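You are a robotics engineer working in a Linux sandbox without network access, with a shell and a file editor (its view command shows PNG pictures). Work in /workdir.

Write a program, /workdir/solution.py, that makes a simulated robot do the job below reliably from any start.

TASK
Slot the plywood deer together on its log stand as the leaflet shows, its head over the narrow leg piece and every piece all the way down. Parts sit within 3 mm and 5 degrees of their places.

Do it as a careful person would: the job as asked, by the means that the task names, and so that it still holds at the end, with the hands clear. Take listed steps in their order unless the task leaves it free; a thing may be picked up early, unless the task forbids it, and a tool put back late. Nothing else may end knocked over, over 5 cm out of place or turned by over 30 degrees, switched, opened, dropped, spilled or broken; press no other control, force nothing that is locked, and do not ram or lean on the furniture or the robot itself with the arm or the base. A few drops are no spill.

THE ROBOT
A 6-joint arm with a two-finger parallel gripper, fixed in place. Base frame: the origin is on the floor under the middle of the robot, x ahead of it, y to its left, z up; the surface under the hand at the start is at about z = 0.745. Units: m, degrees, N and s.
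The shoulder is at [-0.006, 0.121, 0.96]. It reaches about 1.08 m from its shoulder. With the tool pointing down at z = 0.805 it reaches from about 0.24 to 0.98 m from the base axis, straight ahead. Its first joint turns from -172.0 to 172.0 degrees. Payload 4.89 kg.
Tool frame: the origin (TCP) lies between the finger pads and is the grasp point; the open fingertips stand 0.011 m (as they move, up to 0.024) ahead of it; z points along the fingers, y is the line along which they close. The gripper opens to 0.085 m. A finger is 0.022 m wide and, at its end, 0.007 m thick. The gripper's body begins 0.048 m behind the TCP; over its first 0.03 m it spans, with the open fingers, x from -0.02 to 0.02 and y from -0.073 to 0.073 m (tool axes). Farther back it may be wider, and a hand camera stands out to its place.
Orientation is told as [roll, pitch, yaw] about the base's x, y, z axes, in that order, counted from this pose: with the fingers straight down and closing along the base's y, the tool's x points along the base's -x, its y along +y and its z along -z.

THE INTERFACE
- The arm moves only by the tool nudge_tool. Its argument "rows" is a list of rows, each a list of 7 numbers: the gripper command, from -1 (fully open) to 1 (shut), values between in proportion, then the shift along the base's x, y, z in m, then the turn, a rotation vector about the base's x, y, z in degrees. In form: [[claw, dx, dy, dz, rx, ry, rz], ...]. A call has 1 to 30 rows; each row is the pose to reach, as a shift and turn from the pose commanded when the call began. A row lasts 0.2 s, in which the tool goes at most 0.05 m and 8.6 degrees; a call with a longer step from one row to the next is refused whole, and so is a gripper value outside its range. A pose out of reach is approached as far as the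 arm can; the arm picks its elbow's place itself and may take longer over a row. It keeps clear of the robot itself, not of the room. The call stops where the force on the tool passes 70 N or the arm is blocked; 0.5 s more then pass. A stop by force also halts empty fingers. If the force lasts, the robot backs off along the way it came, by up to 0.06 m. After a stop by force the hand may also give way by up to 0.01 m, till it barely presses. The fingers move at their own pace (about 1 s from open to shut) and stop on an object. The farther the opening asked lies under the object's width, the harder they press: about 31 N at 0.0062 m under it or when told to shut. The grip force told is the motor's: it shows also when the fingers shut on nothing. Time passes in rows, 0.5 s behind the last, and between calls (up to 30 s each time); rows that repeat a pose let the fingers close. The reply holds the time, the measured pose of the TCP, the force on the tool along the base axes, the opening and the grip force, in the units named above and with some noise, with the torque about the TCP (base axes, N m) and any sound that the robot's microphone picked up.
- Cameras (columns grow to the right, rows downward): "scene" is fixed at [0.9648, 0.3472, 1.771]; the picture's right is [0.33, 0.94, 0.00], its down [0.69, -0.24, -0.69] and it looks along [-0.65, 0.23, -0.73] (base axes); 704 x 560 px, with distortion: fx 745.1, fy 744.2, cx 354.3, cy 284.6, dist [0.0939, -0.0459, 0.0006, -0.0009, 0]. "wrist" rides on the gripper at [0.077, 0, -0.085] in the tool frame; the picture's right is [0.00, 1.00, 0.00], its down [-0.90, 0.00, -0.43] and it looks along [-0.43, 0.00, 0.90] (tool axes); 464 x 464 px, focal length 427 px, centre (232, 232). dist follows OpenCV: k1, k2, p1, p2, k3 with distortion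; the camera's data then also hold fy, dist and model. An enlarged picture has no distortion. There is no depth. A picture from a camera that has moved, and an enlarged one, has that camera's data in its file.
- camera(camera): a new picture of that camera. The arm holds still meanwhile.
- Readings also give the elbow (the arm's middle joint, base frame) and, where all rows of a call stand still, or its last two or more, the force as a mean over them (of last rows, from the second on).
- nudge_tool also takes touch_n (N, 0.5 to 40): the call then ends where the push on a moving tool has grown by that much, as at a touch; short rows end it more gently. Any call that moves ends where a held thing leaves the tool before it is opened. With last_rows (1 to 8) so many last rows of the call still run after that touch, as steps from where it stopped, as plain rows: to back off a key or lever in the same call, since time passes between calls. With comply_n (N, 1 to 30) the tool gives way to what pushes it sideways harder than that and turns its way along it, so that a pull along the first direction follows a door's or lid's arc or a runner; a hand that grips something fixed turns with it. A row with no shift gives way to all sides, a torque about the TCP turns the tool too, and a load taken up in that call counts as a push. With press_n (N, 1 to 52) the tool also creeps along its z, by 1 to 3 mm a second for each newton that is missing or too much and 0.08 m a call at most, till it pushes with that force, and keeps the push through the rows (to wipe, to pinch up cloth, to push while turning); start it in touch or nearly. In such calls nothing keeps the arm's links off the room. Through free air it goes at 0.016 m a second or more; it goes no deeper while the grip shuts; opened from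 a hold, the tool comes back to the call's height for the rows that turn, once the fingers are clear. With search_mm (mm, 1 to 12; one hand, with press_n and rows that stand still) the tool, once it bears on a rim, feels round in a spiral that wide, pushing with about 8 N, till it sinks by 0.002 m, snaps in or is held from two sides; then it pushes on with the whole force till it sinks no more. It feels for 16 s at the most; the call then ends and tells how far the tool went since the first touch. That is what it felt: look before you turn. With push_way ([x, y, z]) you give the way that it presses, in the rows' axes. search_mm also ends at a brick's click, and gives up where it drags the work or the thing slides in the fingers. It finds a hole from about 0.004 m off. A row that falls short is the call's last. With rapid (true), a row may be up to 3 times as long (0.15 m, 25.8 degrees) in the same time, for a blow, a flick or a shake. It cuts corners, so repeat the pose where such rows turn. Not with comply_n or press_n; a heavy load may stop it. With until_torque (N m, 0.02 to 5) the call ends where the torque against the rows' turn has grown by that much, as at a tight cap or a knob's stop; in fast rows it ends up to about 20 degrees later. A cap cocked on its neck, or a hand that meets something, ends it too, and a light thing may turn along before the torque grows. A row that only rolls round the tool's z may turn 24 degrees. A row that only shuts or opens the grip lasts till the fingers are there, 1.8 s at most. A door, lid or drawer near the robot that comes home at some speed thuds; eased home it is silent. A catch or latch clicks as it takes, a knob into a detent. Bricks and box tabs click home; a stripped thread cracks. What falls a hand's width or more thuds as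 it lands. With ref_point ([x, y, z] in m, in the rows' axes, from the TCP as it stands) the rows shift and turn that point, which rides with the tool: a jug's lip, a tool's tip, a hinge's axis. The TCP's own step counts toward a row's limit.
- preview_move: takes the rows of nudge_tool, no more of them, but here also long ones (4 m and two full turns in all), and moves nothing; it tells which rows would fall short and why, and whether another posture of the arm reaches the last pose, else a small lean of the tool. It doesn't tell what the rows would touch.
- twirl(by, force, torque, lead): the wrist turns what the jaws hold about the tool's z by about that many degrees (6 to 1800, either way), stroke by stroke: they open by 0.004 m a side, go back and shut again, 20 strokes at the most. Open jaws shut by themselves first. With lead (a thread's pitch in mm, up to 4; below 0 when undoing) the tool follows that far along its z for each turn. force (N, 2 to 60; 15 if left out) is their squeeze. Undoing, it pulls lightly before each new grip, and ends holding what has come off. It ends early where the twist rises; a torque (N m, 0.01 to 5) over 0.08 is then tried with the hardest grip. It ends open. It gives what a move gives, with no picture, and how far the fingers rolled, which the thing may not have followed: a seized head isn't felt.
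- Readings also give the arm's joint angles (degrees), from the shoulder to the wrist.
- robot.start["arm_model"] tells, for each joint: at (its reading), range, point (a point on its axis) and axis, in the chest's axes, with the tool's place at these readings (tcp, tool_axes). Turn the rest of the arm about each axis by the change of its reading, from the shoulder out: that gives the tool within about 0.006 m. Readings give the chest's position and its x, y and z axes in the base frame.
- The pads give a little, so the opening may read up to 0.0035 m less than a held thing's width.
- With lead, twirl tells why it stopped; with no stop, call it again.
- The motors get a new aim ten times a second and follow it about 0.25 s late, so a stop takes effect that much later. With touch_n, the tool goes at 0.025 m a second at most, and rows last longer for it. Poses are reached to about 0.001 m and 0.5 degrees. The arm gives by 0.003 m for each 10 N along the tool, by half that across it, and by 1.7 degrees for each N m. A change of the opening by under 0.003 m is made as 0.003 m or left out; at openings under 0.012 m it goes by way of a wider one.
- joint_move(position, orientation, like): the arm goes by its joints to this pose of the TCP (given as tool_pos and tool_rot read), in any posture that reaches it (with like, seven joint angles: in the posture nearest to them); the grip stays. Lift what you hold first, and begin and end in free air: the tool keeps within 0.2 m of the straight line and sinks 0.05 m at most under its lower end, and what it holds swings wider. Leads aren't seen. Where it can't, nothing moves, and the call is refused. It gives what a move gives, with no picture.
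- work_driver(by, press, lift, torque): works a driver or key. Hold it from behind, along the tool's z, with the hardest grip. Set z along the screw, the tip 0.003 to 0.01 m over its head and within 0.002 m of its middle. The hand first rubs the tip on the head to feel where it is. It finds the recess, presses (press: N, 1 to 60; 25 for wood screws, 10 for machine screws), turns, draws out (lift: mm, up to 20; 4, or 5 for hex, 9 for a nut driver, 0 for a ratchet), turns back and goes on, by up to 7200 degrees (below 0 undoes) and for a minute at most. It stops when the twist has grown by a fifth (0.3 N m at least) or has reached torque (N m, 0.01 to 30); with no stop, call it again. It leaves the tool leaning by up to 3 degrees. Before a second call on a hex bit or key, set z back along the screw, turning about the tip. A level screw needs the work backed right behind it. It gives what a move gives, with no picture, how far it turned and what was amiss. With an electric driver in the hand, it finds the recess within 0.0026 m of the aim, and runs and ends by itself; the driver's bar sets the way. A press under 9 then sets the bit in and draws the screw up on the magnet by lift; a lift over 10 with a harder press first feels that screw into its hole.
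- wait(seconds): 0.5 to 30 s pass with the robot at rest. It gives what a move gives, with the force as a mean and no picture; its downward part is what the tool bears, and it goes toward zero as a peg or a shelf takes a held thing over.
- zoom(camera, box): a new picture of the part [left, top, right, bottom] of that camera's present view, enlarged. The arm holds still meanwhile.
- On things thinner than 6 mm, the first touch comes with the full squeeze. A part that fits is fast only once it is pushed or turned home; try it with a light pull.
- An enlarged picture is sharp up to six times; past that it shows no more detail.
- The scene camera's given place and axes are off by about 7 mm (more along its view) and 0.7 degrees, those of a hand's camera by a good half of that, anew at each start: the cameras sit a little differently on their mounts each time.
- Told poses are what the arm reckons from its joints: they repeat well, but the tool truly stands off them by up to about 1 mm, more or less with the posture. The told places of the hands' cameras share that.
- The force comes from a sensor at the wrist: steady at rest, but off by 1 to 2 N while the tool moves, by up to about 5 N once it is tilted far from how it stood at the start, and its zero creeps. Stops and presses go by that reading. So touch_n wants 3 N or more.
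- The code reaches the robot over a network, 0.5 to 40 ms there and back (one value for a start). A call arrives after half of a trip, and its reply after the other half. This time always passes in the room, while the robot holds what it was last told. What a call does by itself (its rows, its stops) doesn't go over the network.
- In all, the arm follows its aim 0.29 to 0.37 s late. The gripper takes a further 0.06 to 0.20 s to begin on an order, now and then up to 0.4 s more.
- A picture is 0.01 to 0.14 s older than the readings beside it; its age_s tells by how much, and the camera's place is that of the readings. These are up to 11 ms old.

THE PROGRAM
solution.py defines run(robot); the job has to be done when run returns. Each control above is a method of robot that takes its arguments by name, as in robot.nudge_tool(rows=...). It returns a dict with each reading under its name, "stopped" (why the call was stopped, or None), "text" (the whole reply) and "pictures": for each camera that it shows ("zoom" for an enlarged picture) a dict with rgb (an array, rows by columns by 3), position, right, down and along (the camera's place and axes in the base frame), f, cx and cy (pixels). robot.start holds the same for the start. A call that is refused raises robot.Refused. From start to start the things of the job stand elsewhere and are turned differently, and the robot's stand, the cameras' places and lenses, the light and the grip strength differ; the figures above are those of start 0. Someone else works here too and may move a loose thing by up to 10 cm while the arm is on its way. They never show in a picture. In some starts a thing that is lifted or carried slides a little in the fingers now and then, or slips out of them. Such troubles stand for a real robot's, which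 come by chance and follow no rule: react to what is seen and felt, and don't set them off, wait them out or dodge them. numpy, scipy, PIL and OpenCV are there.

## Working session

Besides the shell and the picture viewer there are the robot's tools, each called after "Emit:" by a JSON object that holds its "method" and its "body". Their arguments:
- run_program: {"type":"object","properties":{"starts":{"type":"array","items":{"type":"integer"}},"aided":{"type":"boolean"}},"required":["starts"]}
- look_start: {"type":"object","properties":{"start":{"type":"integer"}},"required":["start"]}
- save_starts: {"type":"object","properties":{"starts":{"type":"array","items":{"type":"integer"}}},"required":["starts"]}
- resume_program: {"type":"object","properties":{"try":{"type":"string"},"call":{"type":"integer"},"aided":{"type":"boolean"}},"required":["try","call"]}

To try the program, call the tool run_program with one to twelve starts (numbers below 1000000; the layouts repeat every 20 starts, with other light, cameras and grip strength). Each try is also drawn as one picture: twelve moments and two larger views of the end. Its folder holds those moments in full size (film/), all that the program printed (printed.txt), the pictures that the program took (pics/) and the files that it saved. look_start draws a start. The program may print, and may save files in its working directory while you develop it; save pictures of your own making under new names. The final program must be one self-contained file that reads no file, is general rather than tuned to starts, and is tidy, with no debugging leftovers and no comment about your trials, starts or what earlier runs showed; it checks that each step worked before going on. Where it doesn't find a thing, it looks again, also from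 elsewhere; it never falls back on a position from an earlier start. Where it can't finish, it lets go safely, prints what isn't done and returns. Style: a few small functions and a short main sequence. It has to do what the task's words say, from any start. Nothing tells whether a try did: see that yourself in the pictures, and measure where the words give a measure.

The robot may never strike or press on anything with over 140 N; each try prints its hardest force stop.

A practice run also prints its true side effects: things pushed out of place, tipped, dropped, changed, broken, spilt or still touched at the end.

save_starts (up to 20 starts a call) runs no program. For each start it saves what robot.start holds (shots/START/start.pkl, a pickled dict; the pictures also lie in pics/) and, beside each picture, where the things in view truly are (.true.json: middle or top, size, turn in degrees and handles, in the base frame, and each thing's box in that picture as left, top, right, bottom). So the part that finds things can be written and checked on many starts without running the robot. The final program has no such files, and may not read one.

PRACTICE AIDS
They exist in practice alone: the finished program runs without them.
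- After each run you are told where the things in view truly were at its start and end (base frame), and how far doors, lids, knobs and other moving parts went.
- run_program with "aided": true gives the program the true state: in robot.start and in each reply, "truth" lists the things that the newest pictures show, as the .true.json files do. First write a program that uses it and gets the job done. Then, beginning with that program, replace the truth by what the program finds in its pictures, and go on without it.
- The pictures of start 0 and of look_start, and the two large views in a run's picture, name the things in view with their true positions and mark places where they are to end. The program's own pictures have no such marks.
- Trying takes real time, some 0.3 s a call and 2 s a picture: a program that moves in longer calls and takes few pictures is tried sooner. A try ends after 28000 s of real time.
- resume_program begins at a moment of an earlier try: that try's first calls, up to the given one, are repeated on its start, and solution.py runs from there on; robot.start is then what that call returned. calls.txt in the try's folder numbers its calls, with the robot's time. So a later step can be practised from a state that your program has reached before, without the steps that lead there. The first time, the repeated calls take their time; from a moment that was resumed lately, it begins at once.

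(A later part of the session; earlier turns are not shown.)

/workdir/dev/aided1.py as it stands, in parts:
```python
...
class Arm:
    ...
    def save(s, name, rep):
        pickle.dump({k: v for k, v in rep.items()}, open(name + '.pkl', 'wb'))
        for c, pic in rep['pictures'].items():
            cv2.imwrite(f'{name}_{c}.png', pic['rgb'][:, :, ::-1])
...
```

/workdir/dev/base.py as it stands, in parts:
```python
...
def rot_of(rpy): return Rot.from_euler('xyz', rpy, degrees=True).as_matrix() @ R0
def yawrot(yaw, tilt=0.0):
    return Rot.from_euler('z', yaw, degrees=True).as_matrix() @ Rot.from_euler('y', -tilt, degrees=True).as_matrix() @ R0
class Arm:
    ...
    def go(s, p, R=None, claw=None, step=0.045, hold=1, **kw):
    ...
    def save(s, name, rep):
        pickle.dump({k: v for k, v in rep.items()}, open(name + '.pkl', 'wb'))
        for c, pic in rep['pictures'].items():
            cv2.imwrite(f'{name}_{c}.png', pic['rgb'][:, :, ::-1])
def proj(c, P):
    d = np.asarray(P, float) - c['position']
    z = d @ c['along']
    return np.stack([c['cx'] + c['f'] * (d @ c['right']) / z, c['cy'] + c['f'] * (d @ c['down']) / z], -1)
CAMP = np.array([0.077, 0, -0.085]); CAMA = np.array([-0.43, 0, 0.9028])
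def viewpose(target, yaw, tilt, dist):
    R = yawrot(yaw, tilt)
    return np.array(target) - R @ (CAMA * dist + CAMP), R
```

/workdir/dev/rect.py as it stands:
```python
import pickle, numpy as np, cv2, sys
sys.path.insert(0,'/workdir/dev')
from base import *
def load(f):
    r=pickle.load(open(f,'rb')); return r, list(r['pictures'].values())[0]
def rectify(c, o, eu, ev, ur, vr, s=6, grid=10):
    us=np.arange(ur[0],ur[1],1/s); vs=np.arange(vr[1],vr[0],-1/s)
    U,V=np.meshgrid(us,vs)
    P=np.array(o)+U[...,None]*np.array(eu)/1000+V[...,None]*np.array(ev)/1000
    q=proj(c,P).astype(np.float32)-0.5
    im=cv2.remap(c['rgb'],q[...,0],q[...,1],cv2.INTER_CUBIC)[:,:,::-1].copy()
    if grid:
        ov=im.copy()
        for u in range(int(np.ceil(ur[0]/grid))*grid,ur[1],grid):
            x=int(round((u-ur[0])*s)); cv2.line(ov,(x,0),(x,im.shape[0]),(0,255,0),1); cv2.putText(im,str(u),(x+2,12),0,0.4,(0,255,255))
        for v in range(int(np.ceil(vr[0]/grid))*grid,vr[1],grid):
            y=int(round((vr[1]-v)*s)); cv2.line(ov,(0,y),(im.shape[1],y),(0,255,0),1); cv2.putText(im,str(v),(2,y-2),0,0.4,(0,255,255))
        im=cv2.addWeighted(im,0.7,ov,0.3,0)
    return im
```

```bash
cd /workdir
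python3 -c "
import pickle,numpy as np
for s in range(20):
    m=pickle.load(open(f'shots/{s}/start.pkl','rb'))['arm_model']; P=np.array(m['point']);print(P[0],np.linalg.norm(np.diff(P,axis=0),axis=1).round(3),round(np.linalg.norm(P[-1]-m['tcp']),3))
" | sort | uniq -c
cat dev/base.py > solution.py; cat >> solution.py <<'EOF'
def zoomat(robot, a, name, P, half):
    c = dict(position=a.p + a.R @ CAMP, right=a.R @ [0, 1, 0], down=a.R @ [-0.9028, 0, -0.43], along=a.R @ CAMA, f=427.4, cx=232, cy=232)
    q = np.clip(proj(c, P), half, 464 - half)
    r = robot.zoom(camera='wrist', box=[int(q[0] - half), int(q[1] - half), int(q[0] - half) + 2 * half, int(q[1] - half) + 2 * half])
    r['last'] = {k: a.last[k] for k in ('tool_pos', 'tool_rot', 'finger_gap')}
    a.save(name, r)
def run(robot):
    a = Arm(robot)
    T = {t['name']: np.array(t['centre']) for t in robot.start['truth']}
    st = T['deer body'] + [0.2, -0.041, -0.011]
    a.go([a.p[0], a.p[1], 1.08]); a.save('scene', robot.zoom(camera='scene', box=[0, 0, 704, 560]))
    for k, dx in enumerate([-0.22, 0, 0.22]):
        a.go(*viewpose(st + [dx, -0.01, 0], 90, 15, 0.45)); a.save(f'survey{k}', robot.camera(camera='wrist'))
    for k, (yaw, tilt, d) in enumerate([(75, 0, .22), (75, 15, .22), (165, 0, .22), (-15, 0, .22), (-15, -15, .22), (75, 0, .33), (120, 12, .22)]):
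        a.go(*viewpose(st, yaw, tilt, d), hold=3); zoomat(robot, a, f'cal{k}', st, int(427 * 0.055 / d))
        if k == 0:
            zoomat(robot, a, 'slot', st + [0.034, 0, 0], 50); zoomat(robot, a, 'plain', st, 232)
    for k, name in enumerate(['narrow leg piece', 'wide leg piece', 'deer body', 'antler piece', 'deer tail']):
        for j, (yaw, tilt) in enumerate([(90, 35), (40, 25), (130, 25)]):
            a.go(*viewpose(T[name], yaw, tilt, 0.28 if k != 2 else 0.3), hold=3); zoomat(robot, a, f'p{k}{j}', T[name], [72, 72, 125, 65, 40][k])
    a.go([a.p[0], a.p[1], 0.95])
    for k, (name, dz, dx) in enumerate([('narrow leg piece', .068, 0), ('wide leg piece', .068, 0), ('deer body', 0.039, 0), ('antler piece', .048, 0), ('deer tail', .046, 0)]):
        for j, (ex, ez, tilt) in enumerate([(0, 0, 0), (0.002, 0.004, 6)]):
            g = np.array([T[name][0] + dx + ex, T[name][1], 0.754 + dz + ez])
            a.go([g[0], g[1], 0.89], yawrot(0, tilt), claw=0.4)
            a.go(g + [0, 0, 0.02]); a.go(g, step=0.01)
            r = a.go(a.p, claw=1.0, hold=4); print(k, j, r['tool_pos'], r['tool_rot'], r['finger_gap'])
            grip = r
            a.go(g + [0, 0, 0.03], step=0.01, hold=3)
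            for i, box in enumerate([[152, 40 if k == 2 else 160, 312, 200 if k == 2 else 320], [152, 180 if k == 2 else 260, 312, 340 if k == 2 else 420]]):
                r = robot.zoom(camera='wrist', box=box); r['last'] = {q: a.last[q] for q in ('tool_pos', 'tool_rot', 'finger_gap')}; r['grip'] = {q: grip[q] for q in ('tool_pos', 'tool_rot')}
                a.save(f'hand{k}{j}{i}', r)
            a.go(g, step=0.005); a.go(a.p, claw=0.4, hold=3); a.go([g[0], g[1], 0.89])
EOF
```

```text
     20 [0.06 0.   0.  ] [0.138 0.    0.445 0.392 0.127 0.141] 0.142
```

Emit:
{"method": "run_program", "body": {"starts": [0,8,10], "aided": true}}

```text
start 0: the program ran to its end; ended at 218 s after 155 calls; force stops 0; side effects: none; picture: runs/012_start0/film.png
truly, at the start (base frame, m): narrow leg piece middle [0.03, 0.665, 0.793], turned 0.0 degrees; wide leg piece middle [0.37, 0.77, 0.793], turned 0.0 degrees; deer body middle [0.0, 0.77, 0.791], turned 0.0 degrees; antler piece middle [0.435, 0.665, 0.784], turned 0.0 degrees; deer tail middle [0.34, 0.645, 0.773], turned 0.0 degrees
truly, at the end (base frame, m): narrow leg piece middle [0.03, 0.665, 0.793], turned 0.0 degrees; wide leg piece middle [0.37, 0.77, 0.793], turned 0.0 degrees; deer body middle [0.0, 0.77, 0.791], turned 0.0 degrees; antler piece middle [0.435, 0.665, 0.784], turned 0.0 degrees; deer kit board middle [0.2, 0.695, 0.754], turned 0.0 degrees
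0 0 [0.2564, 0.5294, 0.8343] [-9.8, 2.9, -56.2] 0.0
0 1 [0.2582, 0.5299, 0.8387] [-4.4, -0.5, -56.0] 0.0
1 0 [0.5963, 0.6348, 0.8343] [-9.4, 2.9, -56.0] 0.0
1 1 [0.5991, 0.6349, 0.8384] [-4.9, -0.4, -55.9] 0.0
2 0 [0.2263, 0.6343, 0.806] [-9.7, 2.9, -56.1] 0.0
2 1 [0.2286, 0.6353, 0.8093] [-4.6, -0.4, -56.1] 0.0
3 0 [0.6613, 0.5295, 0.8148] [-9.5, 2.8, -56.2] 0.0
3 1 [0.6632, 0.5297, 0.8187] [-4.6, -0.5, -56.2] 0.0
4 0 [0.5662, 0.5098, 0.8128] [-9.6, 2.8, -56.3] 0.0
4 1 [0.5686, 0.51, 0.8166] [-4.6, -0.2, -56.2] 0.0

start 8: the program ran to its end; ended at 230 s after 155 calls; force stops 0; side effects: none; picture: runs/012_start8/film.png
truly, at the start (base frame, m): narrow leg piece middle [0.13, 0.615, 0.793], turned 0.0 degrees; wide leg piece middle [0.47, 0.72, 0.793], turned 0.0 degrees; deer body middle [0.1, 0.72, 0.791], turned 0.0 degrees; antler piece middle [0.535, 0.615, 0.784], turned 0.0 degrees; deer tail middle [0.44, 0.595, 0.773], turned 0.0 degrees; deer kit board middle [0.3, 0.645, 0.754], turned 0.0 degrees; slotted log stand middle [0.3, 0.679, 0.767], turned 0.0 degrees
truly, at the end (base frame, m): narrow leg piece middle [0.13, 0.615, 0.793], turned 0.0 degrees; wide leg piece middle [0.47, 0.716, 0.793], turned 0.0 degrees; deer body middle [0.099, 0.683, 0.763], turned -3.0 degrees; antler piece middle [0.535, 0.615, 0.784], turned 0.0 degrees; deer tail middle [0.44, 0.595, 0.773], turned 0.0 degrees; deer kit board middle [0.3, 0.645, 0.754], turned 0.0 degrees; slotted log stand middle [0.3, 0.679, 0.767], turned 0.0 degrees; deer leaflet middle [0.3, 0.939, 0.878], turned 2.0 degrees
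0 0 [0.1296, 0.6152, 0.8221] [0.0, 0.1, 0.2] 0.006
0 1 [0.1315, 0.6152, 0.8258] [-0.1, -5.9, 0.2] 0.006
1 0 [0.4697, 0.7201, 0.8221] [-0.1, 0.0, 0.0] 0.006
1 1 [0.4712, 0.7206, 0.8261] [0.0, -6.0, 0.1] 0.006
2 0 [0.0989, 0.7203, 0.7931] [0.0, 0.1, 0.0] 0.006
2 1 [0.101, 0.7205, 0.7968] [-0.2, -6.0, 0.0] 0.0
3 0 [0.5348, 0.6151, 0.8022] [-0.1, 0.3, 0.1] 0.006
3 1 [0.5362, 0.6151, 0.8057] [0.1, -6.0, 0.1] 0.006
4 0 [0.4391, 0.5951, 0.7996] [0.1, 0.0, 0.1] 0.006
4 1 [0.4418, 0.5952, 0.8046] [0.1, -5.9, 0.1] 0.006

start 10: the program ran to its end; ended at 230 s after 155 calls; force stops 0; side effects: none; picture: runs/012_start10/film.png
truly, at the start (base frame, m): narrow leg piece middle [0.13, 0.615, 0.793], turned 0.0 degrees; wide leg piece middle [0.47, 0.72, 0.793], turned 0.0 degrees; deer body middle [0.1, 0.72, 0.791], turned 0.0 degrees; antler piece middle [0.535, 0.615, 0.784], turned 0.0 degrees; deer tail middle [0.44, 0.595, 0.773], turned 0.0 degrees
truly, at the end (base frame, m): narrow leg piece middle [0.13, 0.615, 0.793], turned 0.0 degrees; deer body middle [0.1, 0.72, 0.791], turned 0.0 degrees; antler piece middle [0.535, 0.615, 0.784], turned 0.0 degrees; deer kit board middle [0.3, 0.645, 0.754], turned 0.0 degrees; slotted log stand middle [0.299, 0.678, 0.767], turned 0.0 degrees
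0 0 [0.3075, 0.4927, 0.8328] [-8.4, 3.0, -49.3] 0.0
0 1 [0.3098, 0.4928, 0.837] [-3.9, -1.0, -49.2] 0.0
1 0 [0.6477, 0.5972, 0.8328] [-8.2, 3.3, -49.2] 0.0
1 1 [0.6496, 0.5975, 0.8365] [-3.8, -1.0, -49.1] 0.0
2 0 [0.2777, 0.597, 0.8041] [-8.3, 3.0, -49.4] 0.0
2 1 [0.2798, 0.5974, 0.8075] [-3.8, -1.0, -49.3] 0.0
3 0 [0.7128, 0.4922, 0.8133] [-8.2, 2.9, -49.3] 0.0
3 1 [0.7152, 0.4921, 0.8166] [-3.8, -0.9, -49.2] 0.0
4 0 [0.6178, 0.4725, 0.8108] [-8.5, 3.0, -49.4] 0.0
4 1 [0.6202, 0.4721, 0.8151] [-3.7, -0.7, -49.3] 0.0
```

```bash
cd /workdir; python3 -c "
import cv2,numpy as np
d='runs/012_start8/'
r=lambda n:cv2.resize(cv2.imread(d+n+'_zoom.png'),(300,300),interpolation=cv2.INTER_AREA)
cv2.imwrite('/tmp/m.png',np.vstack([np.hstack([r(f'hand{k}00') for k in range(5)]),np.hstack([r(f'hand{k}10') for k in range(5)]),np.hstack([r(n) for n in ['slot','cal1','cal4','p20','p41']])]))"; tail -3 runs/012_start8/calls.txt
```

```text
153 226.8 s nudge_tool
154 228.9 s nudge_tool
155 230.2 s nudge_tool
```

View /tmp/m.png

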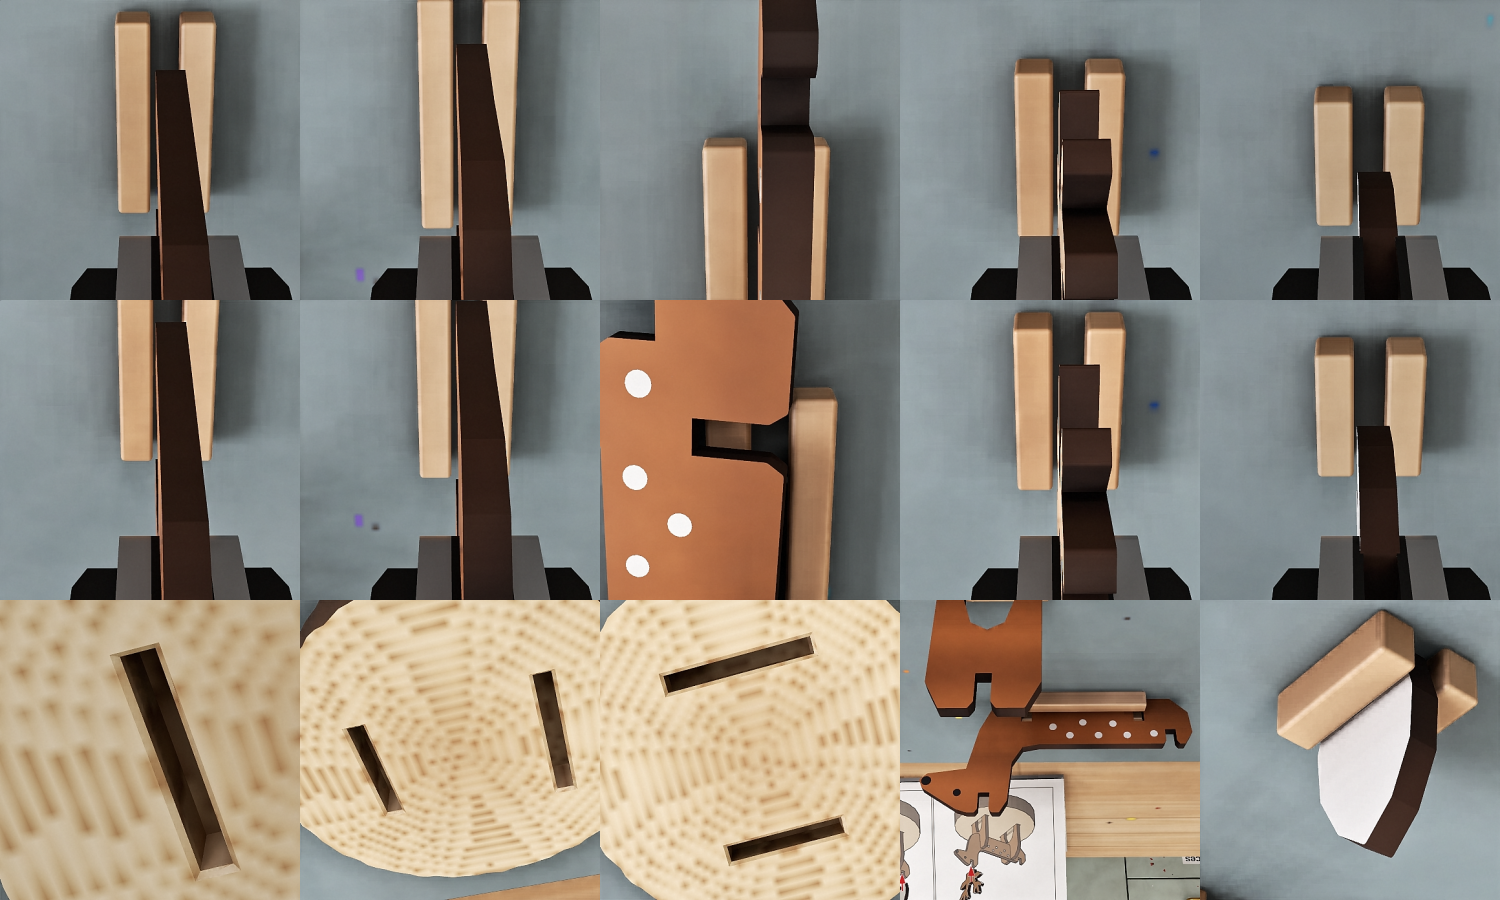

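```bash
cd /workdir; cat > dev/vis.py <<'EOF'
import cv2
import numpy as np
from numpy.linalg import inv, norm
from scipy.spatial.transform import Rotation


def pose(at=(0, 0, 0), turn=(0, 0, 0)):
    frame = np.eye(4)
    frame[:3, :3] = Rotation.from_rotvec(turn, degrees=True).as_matrix()
    frame[:3, 3] = at
    return frame


def apply(frame, points):
    return points @ frame[:3, :3].T + frame[:3, 3]


def unit(v):
    return v / np.maximum(norm(v, axis=-1, keepdims=True), 1e-9)


def mirrored(half):
    return half + [(-x, z) for x, z in reversed(half) if x]


def rectangle(x0, x1, z0, z1):
    return [(x0, z0), (x1, z0), (x1, z1), (x0, z1)]


def along(loop, step):
    """Points along a closed outline in the x-z plane, and the outline's direction at each."""
    points, ways = [], []
    corners = np.insert(np.array(loop, float), 1, 0, axis=1)
    for a, b in zip(corners, np.roll(corners, -1, 0)):
        n = int(norm(b - a) / step + 0.5)
        points += [a + (b - a) * (k + 0.5) / n for k in range(n)]
        ways += [unit(b - a)] * n
    return np.array(points), np.array(ways)


Y = np.array([0.0, 1.0, 0.0])


class Plate:
    """A flat solid: a counter-clockwise outline in its x-z plane, with a thickness along y."""

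    def __init__(self, outline, thick=6.0):
        self.half = thick / 2
        self.corners = np.insert(np.array(outline, float), 1, 0, axis=1)
        self.sides = np.roll(self.corners, -1, 0) - self.corners
        self.rim, self.ways = along(outline, 1.0)

    def edges(self, eye):
        """Points on the edges turned to the eye, their directions, and which way is lighter (0: unknown)."""
        out = np.cross(Y, self.ways)
        side_seen = np.sum(out * (eye - self.rim), 1) > 0
        found = []
        for s in (-1, 1):
            face_seen = s * eye[1] > self.half
            lighter = (-out if face_seen else s * Y) * side_seen[:, None]
            keep = side_seen | face_seen
            points = self.rim + 0.02 * out + s * self.half * Y
            found.append((points[keep], self.ways[keep], lighter[keep]))
        out = unit(np.cross(Y, self.sides))
        side_seen = np.sum(out * (eye - self.corners), 1) > 0
        keep = side_seen != np.roll(side_seen, 1)
        bulge = unit(out + np.roll(out, 1, 0))[keep]
        for y in np.linspace(-0.7, 0.7, 6) * self.half:
            found.append((self.corners[keep] + 0.02 * bulge + y * Y, np.tile(Y, (len(bulge), 1)), bulge))
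        return [np.concatenate(column) for column in zip(*found)]

    def hides(self, points, eye):
        """Whether the plate lies between each point and the eye."""
        ray = eye - points + 1e-7
        slab = (np.array([[-1], [1]]) * (self.half - 0.005) - points[:, 1]) / ray[:, 1]
        enter, leave = np.clip(np.sort(slab, 0), 0, 1)[:, :, None]
        cross = lambda a, b: a[..., 0] * b[..., 2] - a[..., 2] * b[..., 0]
        gap, slant = self.corners - points[:, None], cross(ray[:, None], self.sides)
        t, s = cross(gap, self.sides) / slant, cross(gap, ray[:, None]) / slant
        ahead = (s >= 0) & (s < 1) & (t > enter)
        return (leave > enter)[:, 0] & ((ahead.sum(1) % 2 == 1) | (ahead & (t < leave)).any(1))


class View:
    def __init__(self, picture, blocks=()):
        self.rgb = picture["rgb"].astype(np.float32)
        self.f, self.centre = picture["f"], np.array([picture["cx"], picture["cy"]]) - OFF
        self.told = pose(1000 * np.array(picture["position"]))
        axes = np.stack([picture["right"], picture["down"], picture["along"]], 1)
        self.told[:3, :3] = Rotation.from_matrix(axes).as_matrix()
        self.camera, self.blocks, self.slopes = self.told, list(blocks), {}

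    def project(self, points, camera=None):
        p = apply(inv(self.camera if camera is None else camera), points)
        return self.centre + self.f * p[..., :2] / np.maximum(p[..., 2:], 1)

    def gradients(self, blur):
        if blur not in self.slopes:
            soft = cv2.GaussianBlur(self.rgb, (0, 0), blur)
            self.slopes[blur] = [blur * cv2.Sobel(soft, -1, *d, scale=1 / 8) for d in ((1, 0), (0, 1))]
        return self.slopes[blur]
OFF = 0.5

def visible_edges(view, parts, others):
    eye = view.camera[:3, 3]
    found = []
    for plate, frame in parts:
        points, ways, lighter = plate.edges(apply(inv(frame), eye))
        found.append((apply(frame, points), ways @ frame[:3, :3].T, lighter @ frame[:3, :3].T))
    points, ways, lighter = [np.concatenate(column) for column in zip(*found)]
    pixels = view.project(points)
    keep = np.all((pixels > 4) & (pixels < np.array(view.rgb.shape[1::-1]) - 5), 1)
    keep &= np.abs(np.sum(ways * unit(eye - points), 1)) < 0.985
    for plate, frame in parts + others + view.blocks:
        keep[keep] = ~plate.hides(apply(inv(frame), points[keep]), apply(inv(frame), eye))
    return points[keep], ways[keep], lighter[keep]


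def trace(view, parts, others, reach):
    """Pairs each visible model point with the best picture edge within reach (mm) across it."""
    points, ways, lighter = visible_edges(view, parts, others)
    if not len(points):
        return points, np.zeros((0, 2)), np.zeros((0, 2)), np.zeros(0), np.zeros(0, bool)
    pixels = view.project(points)
    across = unit(view.project(points + ways) - pixels)[:, ::-1] * (1, -1)
    sign = np.sign(np.sum((view.project(points + lighter) - pixels) * across, 1))[:, None]
    scale = view.f / norm(points - view.camera[:3, 3], axis=1)
    span = max(reach * np.median(scale), 2.5)
    steps = np.linspace(-span, span, 41)
    grid = (pixels[:, None] + steps[:, None] * across[:, None]).astype(np.float32)
    gx, gy = [cv2.remap(g, grid, None, cv2.INTER_CUBIC) for g in view.gradients(max(1, int(span / 10)))]
    nx, ny = across.T[:, :, None, None]
    slope, skew = gx * nx + gy * ny, norm(gx * ny - gy * nx, axis=2)
    strength = np.where(sign == 0, norm(slope, axis=2), sign * slope.sum(2) / 3 ** 0.5)
    peak = (strength[:, 1:-1] >= strength[:, :-2]) & (strength[:, 1:-1] > strength[:, 2:])
    peak &= strength[:, 1:-1] > np.maximum(5, 2 * skew[:, 1:-1])
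    merit = peak * np.sqrt(np.abs(strength[:, 1:-1])) * (1 - 0.6 * np.abs(steps[1:-1]) / span)
    best = merit.argmax(1) + 1
    a, b, c = [strength[np.arange(len(best)), best + k] for k in (-1, 0, 1)]
    shift = steps[best] + span / 20 * np.clip(0.5 * (a - c) / np.minimum(a - 2 * b + c, -1e-6), -1, 1)
    return points, pixels + shift[:, None] * across, across, scale, peak.any(1)


def fit(parts, frame, slack, views, others=(), reaches=(4, 2, 1, 0.5, 0.3), mount_slack=None):
    """Moves a rigid group of plates until its edges lie on the pictures' edges."""
    slack = np.array(list(slack) + list(mount_slack or []), float)
    x = np.zeros(len(slack))
    start = [view.camera for view in views]
    cameras = lambda x: [c @ pose(x[6:9], x[9:]) for c in start] if mount_slack else start
    placed = lambda x: frame @ pose(x[:3], x[3:6])
    for reach in reaches:
        now = placed(x)
        traces = [trace(view, [(p, now @ f) for p, f in parts], list(others), reach) for view in views]

        def errors(x):
            moved = placed(x) @ inv(now)
            return np.concatenate([(np.sum((view.project(apply(moved, points), camera) - pixels) * across, 1) / scale)[ok]
                                   for view, camera, (points, pixels, across, scale, ok) in zip(views, cameras(x), traces)])
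        jacobian = np.stack([errors(x + d) - errors(x) for d in 1e-3 * np.eye(len(x))], 1) / 1e-3
        for width in (0.6, 0.4, 0.3, 0.2, 0.2):
            error = errors(x)
            weighted = jacobian.T / ((width * reach) ** 2 + error ** 2) / 6
            x = x - np.linalg.solve(weighted @ jacobian + np.diag(slack ** -2.0), weighted @ error + x / slack ** 2)
        for view, camera in zip(views, cameras(x)):
            view.camera = camera
    error = errors(x)
    fit.rms = np.sqrt(np.mean(np.minimum(error ** 2, 0.09))) if len(error) else 0
    return placed(x), np.sum(np.abs(error) < reaches[-1] * 0.8) / max(sum(len(t[0]) for t in traces), 40)
EOF
cat > dev/shapes0.py <<'EOF'
HALVES = dict(
 narrow=[(0,40),(7,36),(11,22),(11,0),(22,0),(22,66),(16,78),(5,78),(3.2,75),(3.2,62)],
 wide=[(0,40),(9,36),(16,22),(16,0),(27,0),(27,30),(29,56),(26,70),(17,78),(5,78),(3.2,75),(3.2,62)],
 antlers=[(3.2,10),(3.2,2.5),(5,0),(12,0),(14,12),(26,13),(33,22),(23,23),(14,20),(17,31),(27,35),(36,44),(33,48),(24,41),(28,58),(23,60),(17,43),(13,53),(8,52),(11,37),(6,25),(0,24)],
 tail=[(3.2,9),(3.2,2),(5,0),(10,0),(13,12),(12,24),(7,33),(0,39)])
BODY=[(-54,0),(-39,0),(-37.2,3),(-37.2,16),(-30.8,16),(-30.8,3),(-29,0),(29,0),(30.8,3),(30.8,16),(37.2,16),(37.2,3),(39,0),(44,0),(55,7),(62,22),(68,48),(90,51),(94,55),(92,60),(72,72),(66,75),(62,75),(60.2,72),(60.2,63),(53.8,63),(53.8,72),(52,75),(48,75),(44,68),(42,45),(36,34),(26,32),(-46.5,32),(-48.3,29),(-48.3,22),(-54.7,22),(-54.7,29),(-56.5,32),(-59,32),(-65,24),(-64,10)]
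EOF
cat > /tmp/a.py <<'EOF'
import sys,pickle; sys.path.insert(0,'/workdir/dev')
import vis
from vis import *
from shapes0 import *
np.set_printoptions(precision=2,suppress=True,linewidth=170)
def lv(f):
    r=pickle.load(open(f+'.pkl','rb')); v=View(list(r['pictures'].values())[0]); v.r=r; return v
def vec(T): return np.r_[T[:3,3],Rotation.from_matrix(T[:3,:3]).as_rotvec(degrees=True)]
class Slots(Plate):
    def __init__(s,w,l1,l2,d=34):
        a=[along(rectangle(x-w/2,x+w/2,-l/2,l/2),1.0) for x,l in ((d,l1),(-d,l2))]
        s.rim,s.ways=[np.concatenate(c) for c in zip(*a)]
    def edges(s,eye): return s.rim,s.ways,np.cross(Y,s.ways)
    def hides(s,p,e): return np.zeros(len(p),bool)
FLAT=pose(turn=(90,0,0))
if __name__=='__main__':
  for s,c in ((8,(300,679)),(0,(200,729)),(10,(300,679))):
    d=f'runs/012_start{s}/'
    v=lv(d+'slot'); print(v.f,v.centre,v.r['text'])
    for w,l1,l2 in ((6.4,44.6,54.6),):
        vs=[lv(d+f'cal{k}') for k in range(7)]
        print([v.r['last']['tool_rot'] for v in vs])
        S=Slots(w,l1,l2)
        st=pose((*c,778.8))
        ests=[]
        for v in vs:
            T,q=fit([(S,FLAT)],st,(9,9,.01,.01,.01,3),[v],reaches=(9,6,4,2,1)); ests.append(T); print('  ',vec(T),q)
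        T,q=fit([(S,FLAT)],st,(9,9,5,.01,.01,3),vs,reaches=(9,6,4,2,1,.5,.3),mount_slack=(4,4,4,.5,.5,.5))
        print(s,vec(T),q,fit.rms,vec(inv(vs[0].told)@vs[0].camera))
        for v in vs:
            T2,q=fit([(S,FLAT)],T,(9,9,9,.01,.01,3),[v],reaches=(1,.5,.3)); print('  ',vec(T2),round(q,2),round(fit.rms,3))
EOF
cp /tmp/a.py dev/t1.py; python3 dev/t1.py
```

```text
1983.3 [523.8 161.9] 4.64 times; it has an f, cx and cy of its own
[[0.2, 0.1, 75.0], [0.1, -15.1, 74.9], [0.0, 0.0, 164.9], [-0.1, 0.1, -14.9], [0.2, 15.0, -14.8], [0.1, 0.1, 75.2], [-0.2, -12.1, 120.0]]
   [295.44 682.71 778.8   -0.     0.     0.11] 0.9821428571428571
   [295.45 683.17 778.8   -0.     0.     0.18] 0.9955357142857143
   [295.52 675.79 778.8   -0.    -0.     0.21] 0.9866071428571429
   [302.38 682.96 778.8    0.     0.     0.19] 0.9955357142857143
   [302.27 682.9  778.8    0.     0.     0.15] 0.9910714285714286
   [295.45 682.92 778.8   -0.     0.     0.18] 0.9910714285714286
   [293.82 679.44 778.8   -0.    -0.     0.18] 0.9955357142857143
8 [298.89 679.39 778.82  -0.    -0.    -0.07] 0.9936224489795918 0.055616636911862964 [-4.54 -1.84 -2.6   0.07  0.04  0.27]
   [298.92 679.33 778.81  -0.    -0.    -0.08] 1.0 0.05
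   [298.87 679.28 778.9   -0.    -0.    -0.05] 0.99 0.049
   [298.85 679.47 778.76  -0.    -0.    -0.09] 1.0 0.05
   [298.92 679.44 778.8   -0.    -0.    -0.08] 1.0 0.043
   [298.89 679.45 778.7   -0.    -0.    -0.08] 1.0 0.054
   [298.91 679.45 778.68  -0.    -0.    -0.07] 1.0 0.052
   [298.86 679.34 778.75  -0.    -0.    -0.09] 1.0 0.051
1983.3 [523.8 161.9] 4.64 times; it has an f, cx and cy of its own
[[-9.5, 3.0, 18.9], [2.6, -5.4, 18.5], [-9.6, 3.2, 108.7], [-9.5, 2.8, -71.1], [-22.3, 11.2, -73.1], [-9.5, 2.9, 18.9], [0.5, -3.9, 63.7]]
   [200.  729.  778.8   0.    0.    0. ] 0.0
   [200.  729.  778.8   0.    0.    0. ] 0.0
   [200.  729.  778.8   0.    0.    0. ] 0.0
   [200.  729.  778.8   0.    0.    0. ] 0.0
   [200.  729.  778.8   0.    0.    0. ] 0.0
   [200.  729.  778.8   0.    0.    0. ] 0.0
   [200.  729.  778.8   0.    0.    0. ] 0.0
0 [200.  729.  778.8   0.    0.    0. ] 0.0 0 [ 0.  0.  0.  0. -0. -0.]
   [200.  729.  778.8   0.    0.    0. ] 0.0 0
   [200.  729.  778.8   0.    0.    0. ] 0.0 0
   [200.  729.  778.8   0.    0.    0. ] 0.0 0
   [200.  729.  778.8   0.    0.    0. ] 0.0 0
   [200.  729.  778.8   0.    0.    0. ] 0.0 0
   [200.  729.  778.8   0.    0.    0. ] 0.0 0
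   [200.  729.  778.8   0.    0.    0. ] 0.0 0
1983.3 [523.8 161.9] 4.64 times; it has an f, cx and cy of its own
[[-8.3, 3.2, 25.5], [3.2, -6.9, 25.1], [-8.4, 2.9, 115.6], [-8.2, 3.0, -64.3], [-20.1, 12.8, -65.9], [-8.3, 2.9, 25.4], [0.9, -4.8, 70.6]]
   [300.  679.  778.8   0.    0.    0. ] 0.0
   [300.  679.  778.8   0.    0.    0. ] 0.0
   [300.  679.  778.8   0.    0.    0. ] 0.0
   [300.  679.  778.8   0.    0.    0. ] 0.0
   [300.  679.  778.8   0.    0.    0. ] 0.0
   [300.  679.  778.8   0.    0.    0. ] 0.0
   [300.  679.  778.8   0.    0.    0. ] 0.0
10 [300.  679.  778.8   0.    0.    0. ] 0.0 0 [-0.  0.  0. -0.  0. -0.]
   [300.  679.  778.8   0.    0.    0. ] 0.0 0
   [300.  679.  778.8   0.    0.    0. ] 0.0 0
   [300.  679.  778.8   0.    0.    0. ] 0.0 0
   [300.  679.  778.8   0.    0.    0. ] 0.0 0
   [300.  679.  778.8   0.    0.    0. ] 0.0 0
   [300.  679.  778.8   0.    0.    0. ] 0.0 0
   [300.  679.  778.8   0.    0.    0. ] 0.0 0
```

```bash
cd /workdir; cat > dev/t2.py <<'EOF'
from t1 import *
import base
mount8=pose((-4.54,-1.84,-2.6),(0.07,0.04,0.27))
names=['narrow','wide','body','antlers','tail']
C8=[(130,615),(470,720),(85.5,720),(535,615),(440,595)]
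C0=[(30,665),(370,770),(-14.5,770),(435,665),(340,645)]
shows=[([0.3003, 0.5494, 1.0004],[-33.4, -0.1, 72.3],72,0),([0.3003, 0.5492, 1.0],[-33.6, -0.2, 72.3],72,0),([0.3004, 0.5496, 1.0003],[-33.5, -0.2, 72.4],39.7,0),([0.3004, 0.5498, 1.0005],[-33.6, -0.2, 72.5],48.4,0),([0.2997, 0.5503, 0.9999],[-33.9, -0.3, 72.1],47,0)]
hl=[50,60,78,40,30]
out={}
for k,n in enumerate(names):
    P=np.array(BODY if n=='body' else HALVES[n],float)
    full=lambda P: [tuple(p) for p in P] if n=='body' else mirrored([tuple(p) for p in P])
    sets=[]
    vs=[lv(f'/workdir/runs/012_start8/p{k}{j}') for j in range(3)]
    for v in vs: v.camera=v.told@mount8
    T=pose((C8[k][0]-1,C8[k][1],754)); holder=Plate(rectangle(-hl[k]/2,hl[k]/2,0,10.5),23)
    oth=[(holder,T)]+([(Plate(mirrored(HALVES['narrow'])),pose((129,615,754)))] if k==2 else [])
    sets.append([vs,T,oth,(2,2,2,.3,.3,1)])
    k3=[1,2,0,3,4][k]
    v=lv(f'/workdir/runs/003_start0/p{k3}z'); T=pose((C0[k][0]+.5,C0[k][1],752)); sets.append([[v],T,[(holder,T)],(3,3,3,.4,.4,.4)])
    v=lv(f'/workdir/runs/006_start0/show{k3}'); p,e,dz,dx=shows[k]; Tt=np.eye(4); Tt[:3,:3]=base.rot_of(e); Tt[:3,3]=np.array(p)*1000
    T=Tt@pose((-2.5,0,dz-1.5),(0,180,0)); fing=Plate(rectangle(-15,12,-50,26),30); sets.append([[v],T,[(fing,Tt@pose((-1,0,0)))],(3,5,3,.5,.5,.5)])
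    P0=P.copy()
    for it in range(6):
        plate=Plate(full(P)); rows=[];rhs=[]
        F=np.array(full(P)); 
        Jv=np.stack([(np.array(full(P+1e-3*d.reshape(P.shape)*(P0[:,:1]!=0 if n!='body' else 1 ) * np.array([1,0]) +1e-3*d.reshape(P.shape)*np.array([0,1])))-F)/1e-3 for d in np.eye(P.size)],2)
        for si,S in enumerate(sets):
            S[1],q=fit([(plate,np.eye(4))],S[1],S[3],S[0],S[2],reaches=(3,2,1,.5,.3) if it==0 else (1,.5,.3)); 
            if it in(0,5): print(n,it,si,vec(S[1]) if si<2 else '',round(q,2),round(fit.rms,3))
            for v in S[0]:
                pts,pix,ac,sc,ok=trace(v,[(plate,S[1])],S[2],[1.2,1,.8,.6,.5,.4][it])
                L=apply(inv(S[1]),pts); ok&=np.abs(L[:,1])>2.9
                L,pts,pix,ac,sc=L[ok][:,[0,2]],pts[ok],pix[ok],ac[ok],sc[ok]
                D=np.roll(F,-1,0)-F; t=np.clip(((L[:,None]-F)*D).sum(2)/(D*D).sum(1),0,1); i=norm(F+t[...,None]*D-L[:,None],axis=2).argmin(1); t=t[np.arange(len(i)),i]
                res=lambda Q:((v.project(Q)-pix)*ac).sum(1)/sc
                r=res(pts); g=np.stack([res(pts+.01*S[1][:3,a])-r for a in (0,2)],1)/.01
                J=np.einsum('na,nap->np',g,Jv[i]*(1-t)[:,None,None]+Jv[(i+1)%len(F)]*t[:,None,None])
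                w=1/np.sqrt(r*r+[.5,.3,.2,.1,.1,.1][it]**2); rows.append(J*w[:,None]); rhs.append(-r*w)
        A=np.vstack(rows+[np.eye(P.size)/.5]); b=np.r_[np.concatenate(rhs),(P0-P).ravel()/.5]
        P=P+np.linalg.lstsq(A,b,rcond=None)[0].reshape(P.shape)
        P[:,1]-=P[P0[:,1]==0,1].mean()
    out[n]=P; print(n,[tuple(float(x) for x in p) for p in P.round(1)])
pickle.dump(out,open('/workdir/dev/shapes1.pkl','wb'))
EOF
cd dev; python3 t2.py
```

```text
narrow 0 0 [129.34 614.13 753.98   0.     0.05  -0.13] 0.91 0.085
narrow 0 1 [ 31.63 661.14 754.68  -0.13  -0.3    0.07] 0.84 0.05
narrow 0 2  0.85 0.047
narrow 5 0 [129.33 614.12 753.92  -0.     0.06  -0.14] 0.92 0.082
narrow 5 1 [ 31.63 661.   754.69  -0.15  -0.3    0.08] 0.83 0.045
narrow 5 2  0.87 0.051
narrow [(0.0, 40.1), (7.0, 36.1), (11.0, 22.1), (11.0, -0.0), (22.0, 0.0), (22.0, 66.1), (16.0, 78.1), (5.2, 78.1), (3.2, 75.1), (3.1, 62.1)]
wide 0 0 [469.02 719.51 753.99   0.1    0.08  -0.16] 0.79 0.138
wide 0 1 [371.33 766.54 754.77  -0.03  -0.29  -0.03] 0.78 0.11
wide 0 2  0.71 0.117
wide 5 0 [469.01 719.48 753.99   0.02   0.13  -0.12] 0.83 0.143
wide 5 1 [371.34 766.52 754.7   -0.11  -0.31  -0.02] 0.87 0.071
wide 5 2  0.83 0.08
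wide [(0.0, 40.0), (9.0, 36.0), (16.0, 22.0), (16.0, 0.0), (27.0, -0.0), (27.0, 30.0), (29.0, 56.2), (26.0, 69.0), (17.0, 78.0), (5.2, 78.0), (3.3, 75.1), (3.2, 62.1)]
body 0 0 [ 84.15 719.25 753.88  -0.01  -0.03  -0.1 ] 0.74 0.176
body 0 1 [-13.55 766.22 754.74  -0.12  -0.22   0.15] 0.75 0.137
body 0 2  0.74 0.138
body 5 0 [ 84.09 719.26 753.85  -0.04   0.04  -0.09] 0.81 0.145
body 5 1 [-13.57 766.18 754.75  -0.3   -0.22   0.07] 0.91 0.068
body 5 2  0.87 0.075
body [(-54.0, -0.0), (-39.3, -0.0), (-37.1, 3.2), (-37.2, 15.9), (-30.8, 16.0), (-30.8, 3.0), (-28.8, -0.0), (28.7, 0.0), (30.8, 3.0), (30.8, 15.8), (37.2, 16.0), (37.1, 3.3), (39.2, 0.0), (44.0, 0.0), (55.1, 7.2), (62.0, 22.1), (68.0, 48.0), (89.8, 50.9), (93.8, 55.5), (92.1, 59.9), (72.2, 72.8), (66.1, 74.9), (61.8, 74.9), (60.2, 72.6), (60.1, 62.9), (53.8, 62.9), (53.8, 72.6), (52.3, 74.9), (48.0, 74.9), (44.0, 68.0), (42.0, 43.9), (36.0, 34.0), (25.8, 31.9), (-47.2, 31.9), (-48.8, 29.7), (-48.8, 22.0), (-55.3, 21.9), (-55.2, 29.3), (-56.6, 31.9), (-60.0, 31.9), (-65.0, 24.1), (-64.0, 10.0)]
antlers 0 0 [533.92 614.57 754.19   0.03   0.03  -0.09] 0.9 0.088
antlers 0 1 [436.76 661.56 754.69  -0.03  -0.31   0.02] 0.92 0.09
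antlers 0 2  0.9 0.083
antlers 5 0 [533.92 614.49 754.25  -0.06   0.03  -0.09] 0.92 0.065
antlers 5 1 [436.76 661.51 754.68  -0.24  -0.32   0.02] 0.92 0.057
antlers 5 2  0.91 0.061
antlers [(3.2, 10.0), (3.2, 2.2), (4.7, -0.0), (12.0, 0.0), (14.0, 11.9), (26.0, 13.0), (34.0, 22.0), (23.0, 23.0), (14.0, 20.0), (17.0, 30.9), (27.0, 34.9), (36.0, 43.9), (33.0, 47.9), (24.0, 41.0), (28.0, 57.9), (23.0, 59.9), (17.0, 43.0), (13.0, 52.9), (8.0, 50.9), (11.0, 36.9), (6.0, 25.0), (-0.0, 24.0)]
tail 0 0 [438.97 594.42 754.    -0.07   0.03  -0.03] 0.86 0.107
tail 0 1 [341.   643.48 753.4   -0.13  -0.1    0.05] 0.79 0.137
tail 0 2  0.77 0.065
tail 5 0 [438.96 594.39 753.88  -0.21   0.09   0.07] 0.92 0.083
tail 5 1 [341.07 641.49 754.24  -0.83  -0.28   0.17] 0.75 0.074
tail 5 2  0.77 0.053
tail [(3.2, 9.1), (3.2, 2.2), (4.8, -0.0), (10.1, 0.0), (13.0, 12.1), (12.0, 23.2), (7.0, 33.1), (0.0, 39.1)]
```

```bash
cd /workdir; cat > dev/shapes.py <<'EOF'
from vis import *
NARROW = Plate(mirrored([(0, 40), (7, 36), (11, 22), (11, 0), (22, 0), (22, 66), (16, 78), (5.2, 78), (3.2, 75), (3.2, 62)]))
WIDE = Plate(mirrored([(0, 40), (9, 36), (16, 22), (16, 0), (27, 0), (27, 30), (29, 56), (26, 69), (17, 78), (5.2, 78), (3.2, 75), (3.2, 62)]))
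BODY = Plate([(-54,0),(-39.2,0),(-37.2,3),(-37.2,16),(-30.8,16),(-30.8,3),(-28.8,0),(28.8,0),(30.8,3),(30.8,16),(37.2,16),(37.2,3),(39.2,0),(44,0),(55,7),(62,22),(68,48),(90,51),(94,55.5),(92,60),(72,73),(66,75),(61.7,75),(60.2,72.7),(60.2,63),(53.8,63),(53.8,72.7),(52.3,75),(48,75),(44,68),(42,44),(36,34),(26,32),(-47.3,32),(-48.8,29.7),(-48.8,22),(-55.2,22),(-55.2,29.7),(-56.7,32),(-60,32),(-65,24),(-64,10)])
ANTLERS = Plate(mirrored([(3.2,10),(3.2,2.3),(4.7,0),(12,0),(14,12),(26,13),(34,22),(23,23),(14,20),(17,31),(27,35),(36,44),(33,48),(24,41),(28,58),(23,60),(17,43),(13,53),(8,51),(11,37),(6,25),(0,24)]))
TAIL = Plate(mirrored([(3.2,9),(3.2,2.3),(4.7,0),(10,0),(13,12),(12,23),(7,33),(0,39)]))
PIECES=[NARROW,WIDE,BODY,ANTLERS,TAIL]
EOF
cat > dev/t3.py <<'EOF'
from t1 import *
from shapes import *
import base,time
mount8=pose((-4.54,-1.84,-2.6),(0.07,0.04,0.27))
X=[(129.33,614.12),(469.01,719.48),(84.09,719.26),(533.92,614.49),(438.96,594.4)]
def tool(r): T=np.eye(4); T[:3,:3]=base.rot_of(r['tool_rot']); T[:3,3]=np.array(r['tool_pos'])*1000; return T
pad=Plate(rectangle(-11,11,-14,24),7)
rng=np.random.default_rng(0)
for k,P in enumerate(PIECES):
  for j in range(2):
    if (k,j)==(2,1): continue
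    vs=[lv(f'/workdir/runs/012_start8/hand{k}{j}{i}') for i in range(2)]
    Tt=tool(vs[0].r['last']); Tg=tool(vs[0].r['grip'])
    for v in vs: v.camera=v.told@mount8; v.blocks=[(pad,Tt@pose((0,s*6.5,0))) for s in(-1,1)]
    rel=inv(Tg)@pose((*X[k],754)); rel=pose((rel[0,3],0,rel[2,3]),(0,np.degrees(np.arctan2(rel[0,2],rel[0,0])),0))
    T0=Tt@rel
    for pert in [np.zeros(6),(2,0,3,0,3,0),(-2,0,-4,0,-5,0)]:
        t=time.time()
        T,q=fit([(P,np.eye(4))],T0@pose(pert[:3],pert[3:]),(5,1,5,.5,6,.5),vs,reaches=(6,4,2,1,.5,.3,.2))
        print(k,j,vec(inv(T0)@T),round(q,2),round(fit.rms,3),round(time.time()-t,2))
EOF
cd dev; python3 t3.py; cd ..; cat dev/base.py > solution.py; cat >> solution.py <<'EOF'
def run(robot):
    a = Arm(robot); sc = robot.start['pictures']['scene']
    q = np.array([0.3, 0.5, 1.0]); d = q - sc['position']; d /= np.linalg.norm(d); yawc = np.degrees(np.arctan2(d[1], d[0]))
    def shot(name):
        c = proj(sc, q + [0, 0, 0.04]); r = robot.zoom(camera='scene', box=[int(c[0] - 125), int(c[1] - 100), int(c[0] + 125), int(c[1] + 100)])
        r['last'] = {k: a.last[k] for k in ('tool_pos', 'tool_rot', 'finger_gap')}; a.save(name, r)
    for k, claw in enumerate([0.85, 0.45, -0.3, -1]):
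        a.go(q, yawrot(yawc, -35), claw=claw, hold=8); shot(f'g{k}')
    a.go(q, Rot.from_rotvec(np.cross([0, 0, 1], d) / np.linalg.norm(d[:2]) * np.radians(35)).as_matrix() @ yawrot(yawc - 90), claw=0.5, hold=8); shot('g4')
EOF
```

```text
0 0 [ 0.08 -0.92  1.89 -0.13 -0.39 -0.08] 0.87 0.039 0.07
0 0 [ 0.02 -0.92  2.04 -0.14 -0.32 -0.07] 0.88 0.04 0.03
0 0 [ 0.19 -0.91  1.66 -0.12 -0.5  -0.09] 0.87 0.04 0.03
0 1 [-0.59 -0.62  1.08 -0.1  -0.48 -0.04] 0.84 0.071 0.07
0 1 [ 0.42 -0.28  1.17  0.01 -1.45  0.53] 0.7 0.087 0.04
0 1 [-0.44 -0.56  0.77 -0.08 -0.62  0.08] 0.74 0.114 0.04
1 0 [-5.37 -1.12 17.54  0.49 -3.21 -0.09] 0.82 0.043 0.05
1 0 [-5.39 -1.13 17.58  0.49 -3.19 -0.11] 0.82 0.041 0.03
1 0 [-5.37 -1.18 17.52  0.49 -3.2  -0.22] 0.81 0.043 0.04
1 1 [-0.54 -0.41  0.88 -0.17  0.09 -0.12] 0.86 0.053 0.06
1 1 [ 0.71 -0.03  1.26 -0.01 -1.31  0.37] 0.69 0.087 0.04
1 1 [-0.54 -0.41  0.84 -0.17  0.09 -0.12] 0.86 0.053 0.04
2 0 [-0.42 -0.57  0.34 -0.24  0.27 -0.12] 0.87 0.038 0.06
2 0 [ 3.62 -0.55 -1.32 -0.26  3.46 -0.04] 0.68 0.076 0.04
2 0 [-7.34 -0.54  1.47 -0.09 -2.7  -0.33] 0.73 0.104 0.04
3 0 [ 0.49  0.56  0.8   0.14 -0.68  1.66] 0.66 0.08 0.07
3 0 [1.99 0.21 0.55 0.13 2.71 0.73] 0.43 0.12 0.05
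3 0 [-0.72  0.44 -0.91  0.16 -8.99  1.6 ] 0.5 0.102 0.04
3 1 [ 0.79  0.59  0.58  0.08 -0.51  1.17] 0.73 0.081 0.08
3 1 [1.59 0.6  3.08 0.08 2.15 1.17] 0.53 0.08 0.04
3 1 [-0.64  0.59 -3.9   0.24 -9.56  1.2 ] 0.62 0.068 0.04
4 0 [ 0.22 -0.19 -0.37  0.22 -0.04  0.78] 0.84 0.05 0.04
4 0 [ 0.22 -0.19 -0.37  0.22 -0.03  0.78] 0.84 0.05 0.02
4 0 [ 0.22 -0.19 -0.37  0.22 -0.05  0.78] 0.84 0.05 0.02
4 1 [ 0.1  -0.1   0.11 -0.05 -0.26  1.12] 0.9 0.042 0.04
4 1 [ 0.1  -0.1   0.11 -0.06 -0.24  1.12] 0.9 0.042 0.02
4 1 [ 0.1  -0.1   0.12 -0.05 -0.27  1.12] 0.9 0.042 0.02
```

Emit:
{"method": "run_program", "body": {"starts": [0], "aided": true}}

```text
start 0: the program ran to its end; ended at 20 s after 10 calls; force stops 0; side effects: none; picture: runs/013_start0/film.png
truly, at the start (base frame, m): narrow leg piece middle [0.03, 0.665, 0.793], turned 0.0 degrees; wide leg piece middle [0.37, 0.77, 0.793], turned 0.0 degrees; deer body middle [0.0, 0.77, 0.791], turned 0.0 degrees; antler piece middle [0.435, 0.665, 0.784], turned 0.0 degrees; deer tail middle [0.34, 0.645, 0.773], turned 0.0 degrees
truly, at the end (base frame, m): narrow leg piece middle [0.03, 0.665, 0.793], turned 0.0 degrees; wide leg piece middle [0.37, 0.77, 0.793], turned 0.0 degrees; deer body middle [0.0, 0.77, 0.791], turned 0.0 degrees; antler piece middle [0.435, 0.665, 0.784], turned 0.0 degrees; deer tail middle [0.34, 0.645, 0.773], turned 0.0 degrees; deer kit board middle [0.2, 0.695, 0.754], turned 0.0 degrees; slotted log stand middle [0.2, 0.729, 0.767], turned 0.0 degrees
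```

```bash
cd /workdir/dev; cat >> t1.py <<'EOF'
def overlay(v,parts,others=(),s=1,col=(0,255,0)):
    im=cv2.resize(np.clip(v.rgb,0,255).astype(np.uint8)[:,:,::-1],None,fx=s,fy=s,interpolation=cv2.INTER_CUBIC).copy()
    pts,_,_=visible_edges(v,list(parts),list(others))
    for p in v.project(pts): cv2.circle(im,tuple(int(x) for x in np.round(((p+.5)*s-.5)*16)),12,col,-1,cv2.LINE_AA,4)
    return im
EOF
sed -i 's/^        print(k,j,vec/        if pert[0]==0 and (k,j) in ((1,0),(3,0),(0,0)): ims.append(overlay(vs[0],[(P,T)]))\n        print(k,j,vec/; s/^rng=.*/ims=[]/' t3.py; cat >> t3.py <<'EOF'
import rect
g=[]
for k in range(5):
    r,c=rect.load(f'/workdir/runs/013_start0/g{k}.pkl'); R=base.rot_of(r['last']['tool_rot']); print(r['last'])
    im=rect.rectify(c,r['last']['tool_pos'],R[:,1] if k<4 else R[:,0],-R[:,2],(-80,80) if k<4 else (-50,120),(-30,150),1.72,20); g.append(cv2.convertScaleAbs(im,alpha=1.6))
g=np.hstack(g); a=np.hstack(ims)
cv2.imwrite('/tmp/m.png',np.vstack([np.pad(a,((0,0),(0,g.shape[1]-a.shape[1]),(0,0))),g]))
EOF
python3 t3.py | tail -5
```

```text
{'tool_pos': [0.3, 0.4994, 1.0001], 'tool_rot': [0.0, 35.0, 167.0], 'finger_gap': 0.0059}
{'tool_pos': [0.3, 0.4994, 1.0], 'tool_rot': [0.0, 35.0, 167.0], 'finger_gap': 0.024}
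{'tool_pos': [0.3, 0.4994, 1.0001], 'tool_rot': [0.0, 35.0, 167.0], 'finger_gap': 0.0559}
{'tool_pos': [0.3, 0.4994, 1.0001], 'tool_rot': [0.0, 35.0, 167.0], 'finger_gap': 0.0848}
{'tool_pos': [0.3001, 0.4994, 1.0001], 'tool_rot': [-35.1, 0.0, 77.1], 'finger_gap': 0.0213}
```

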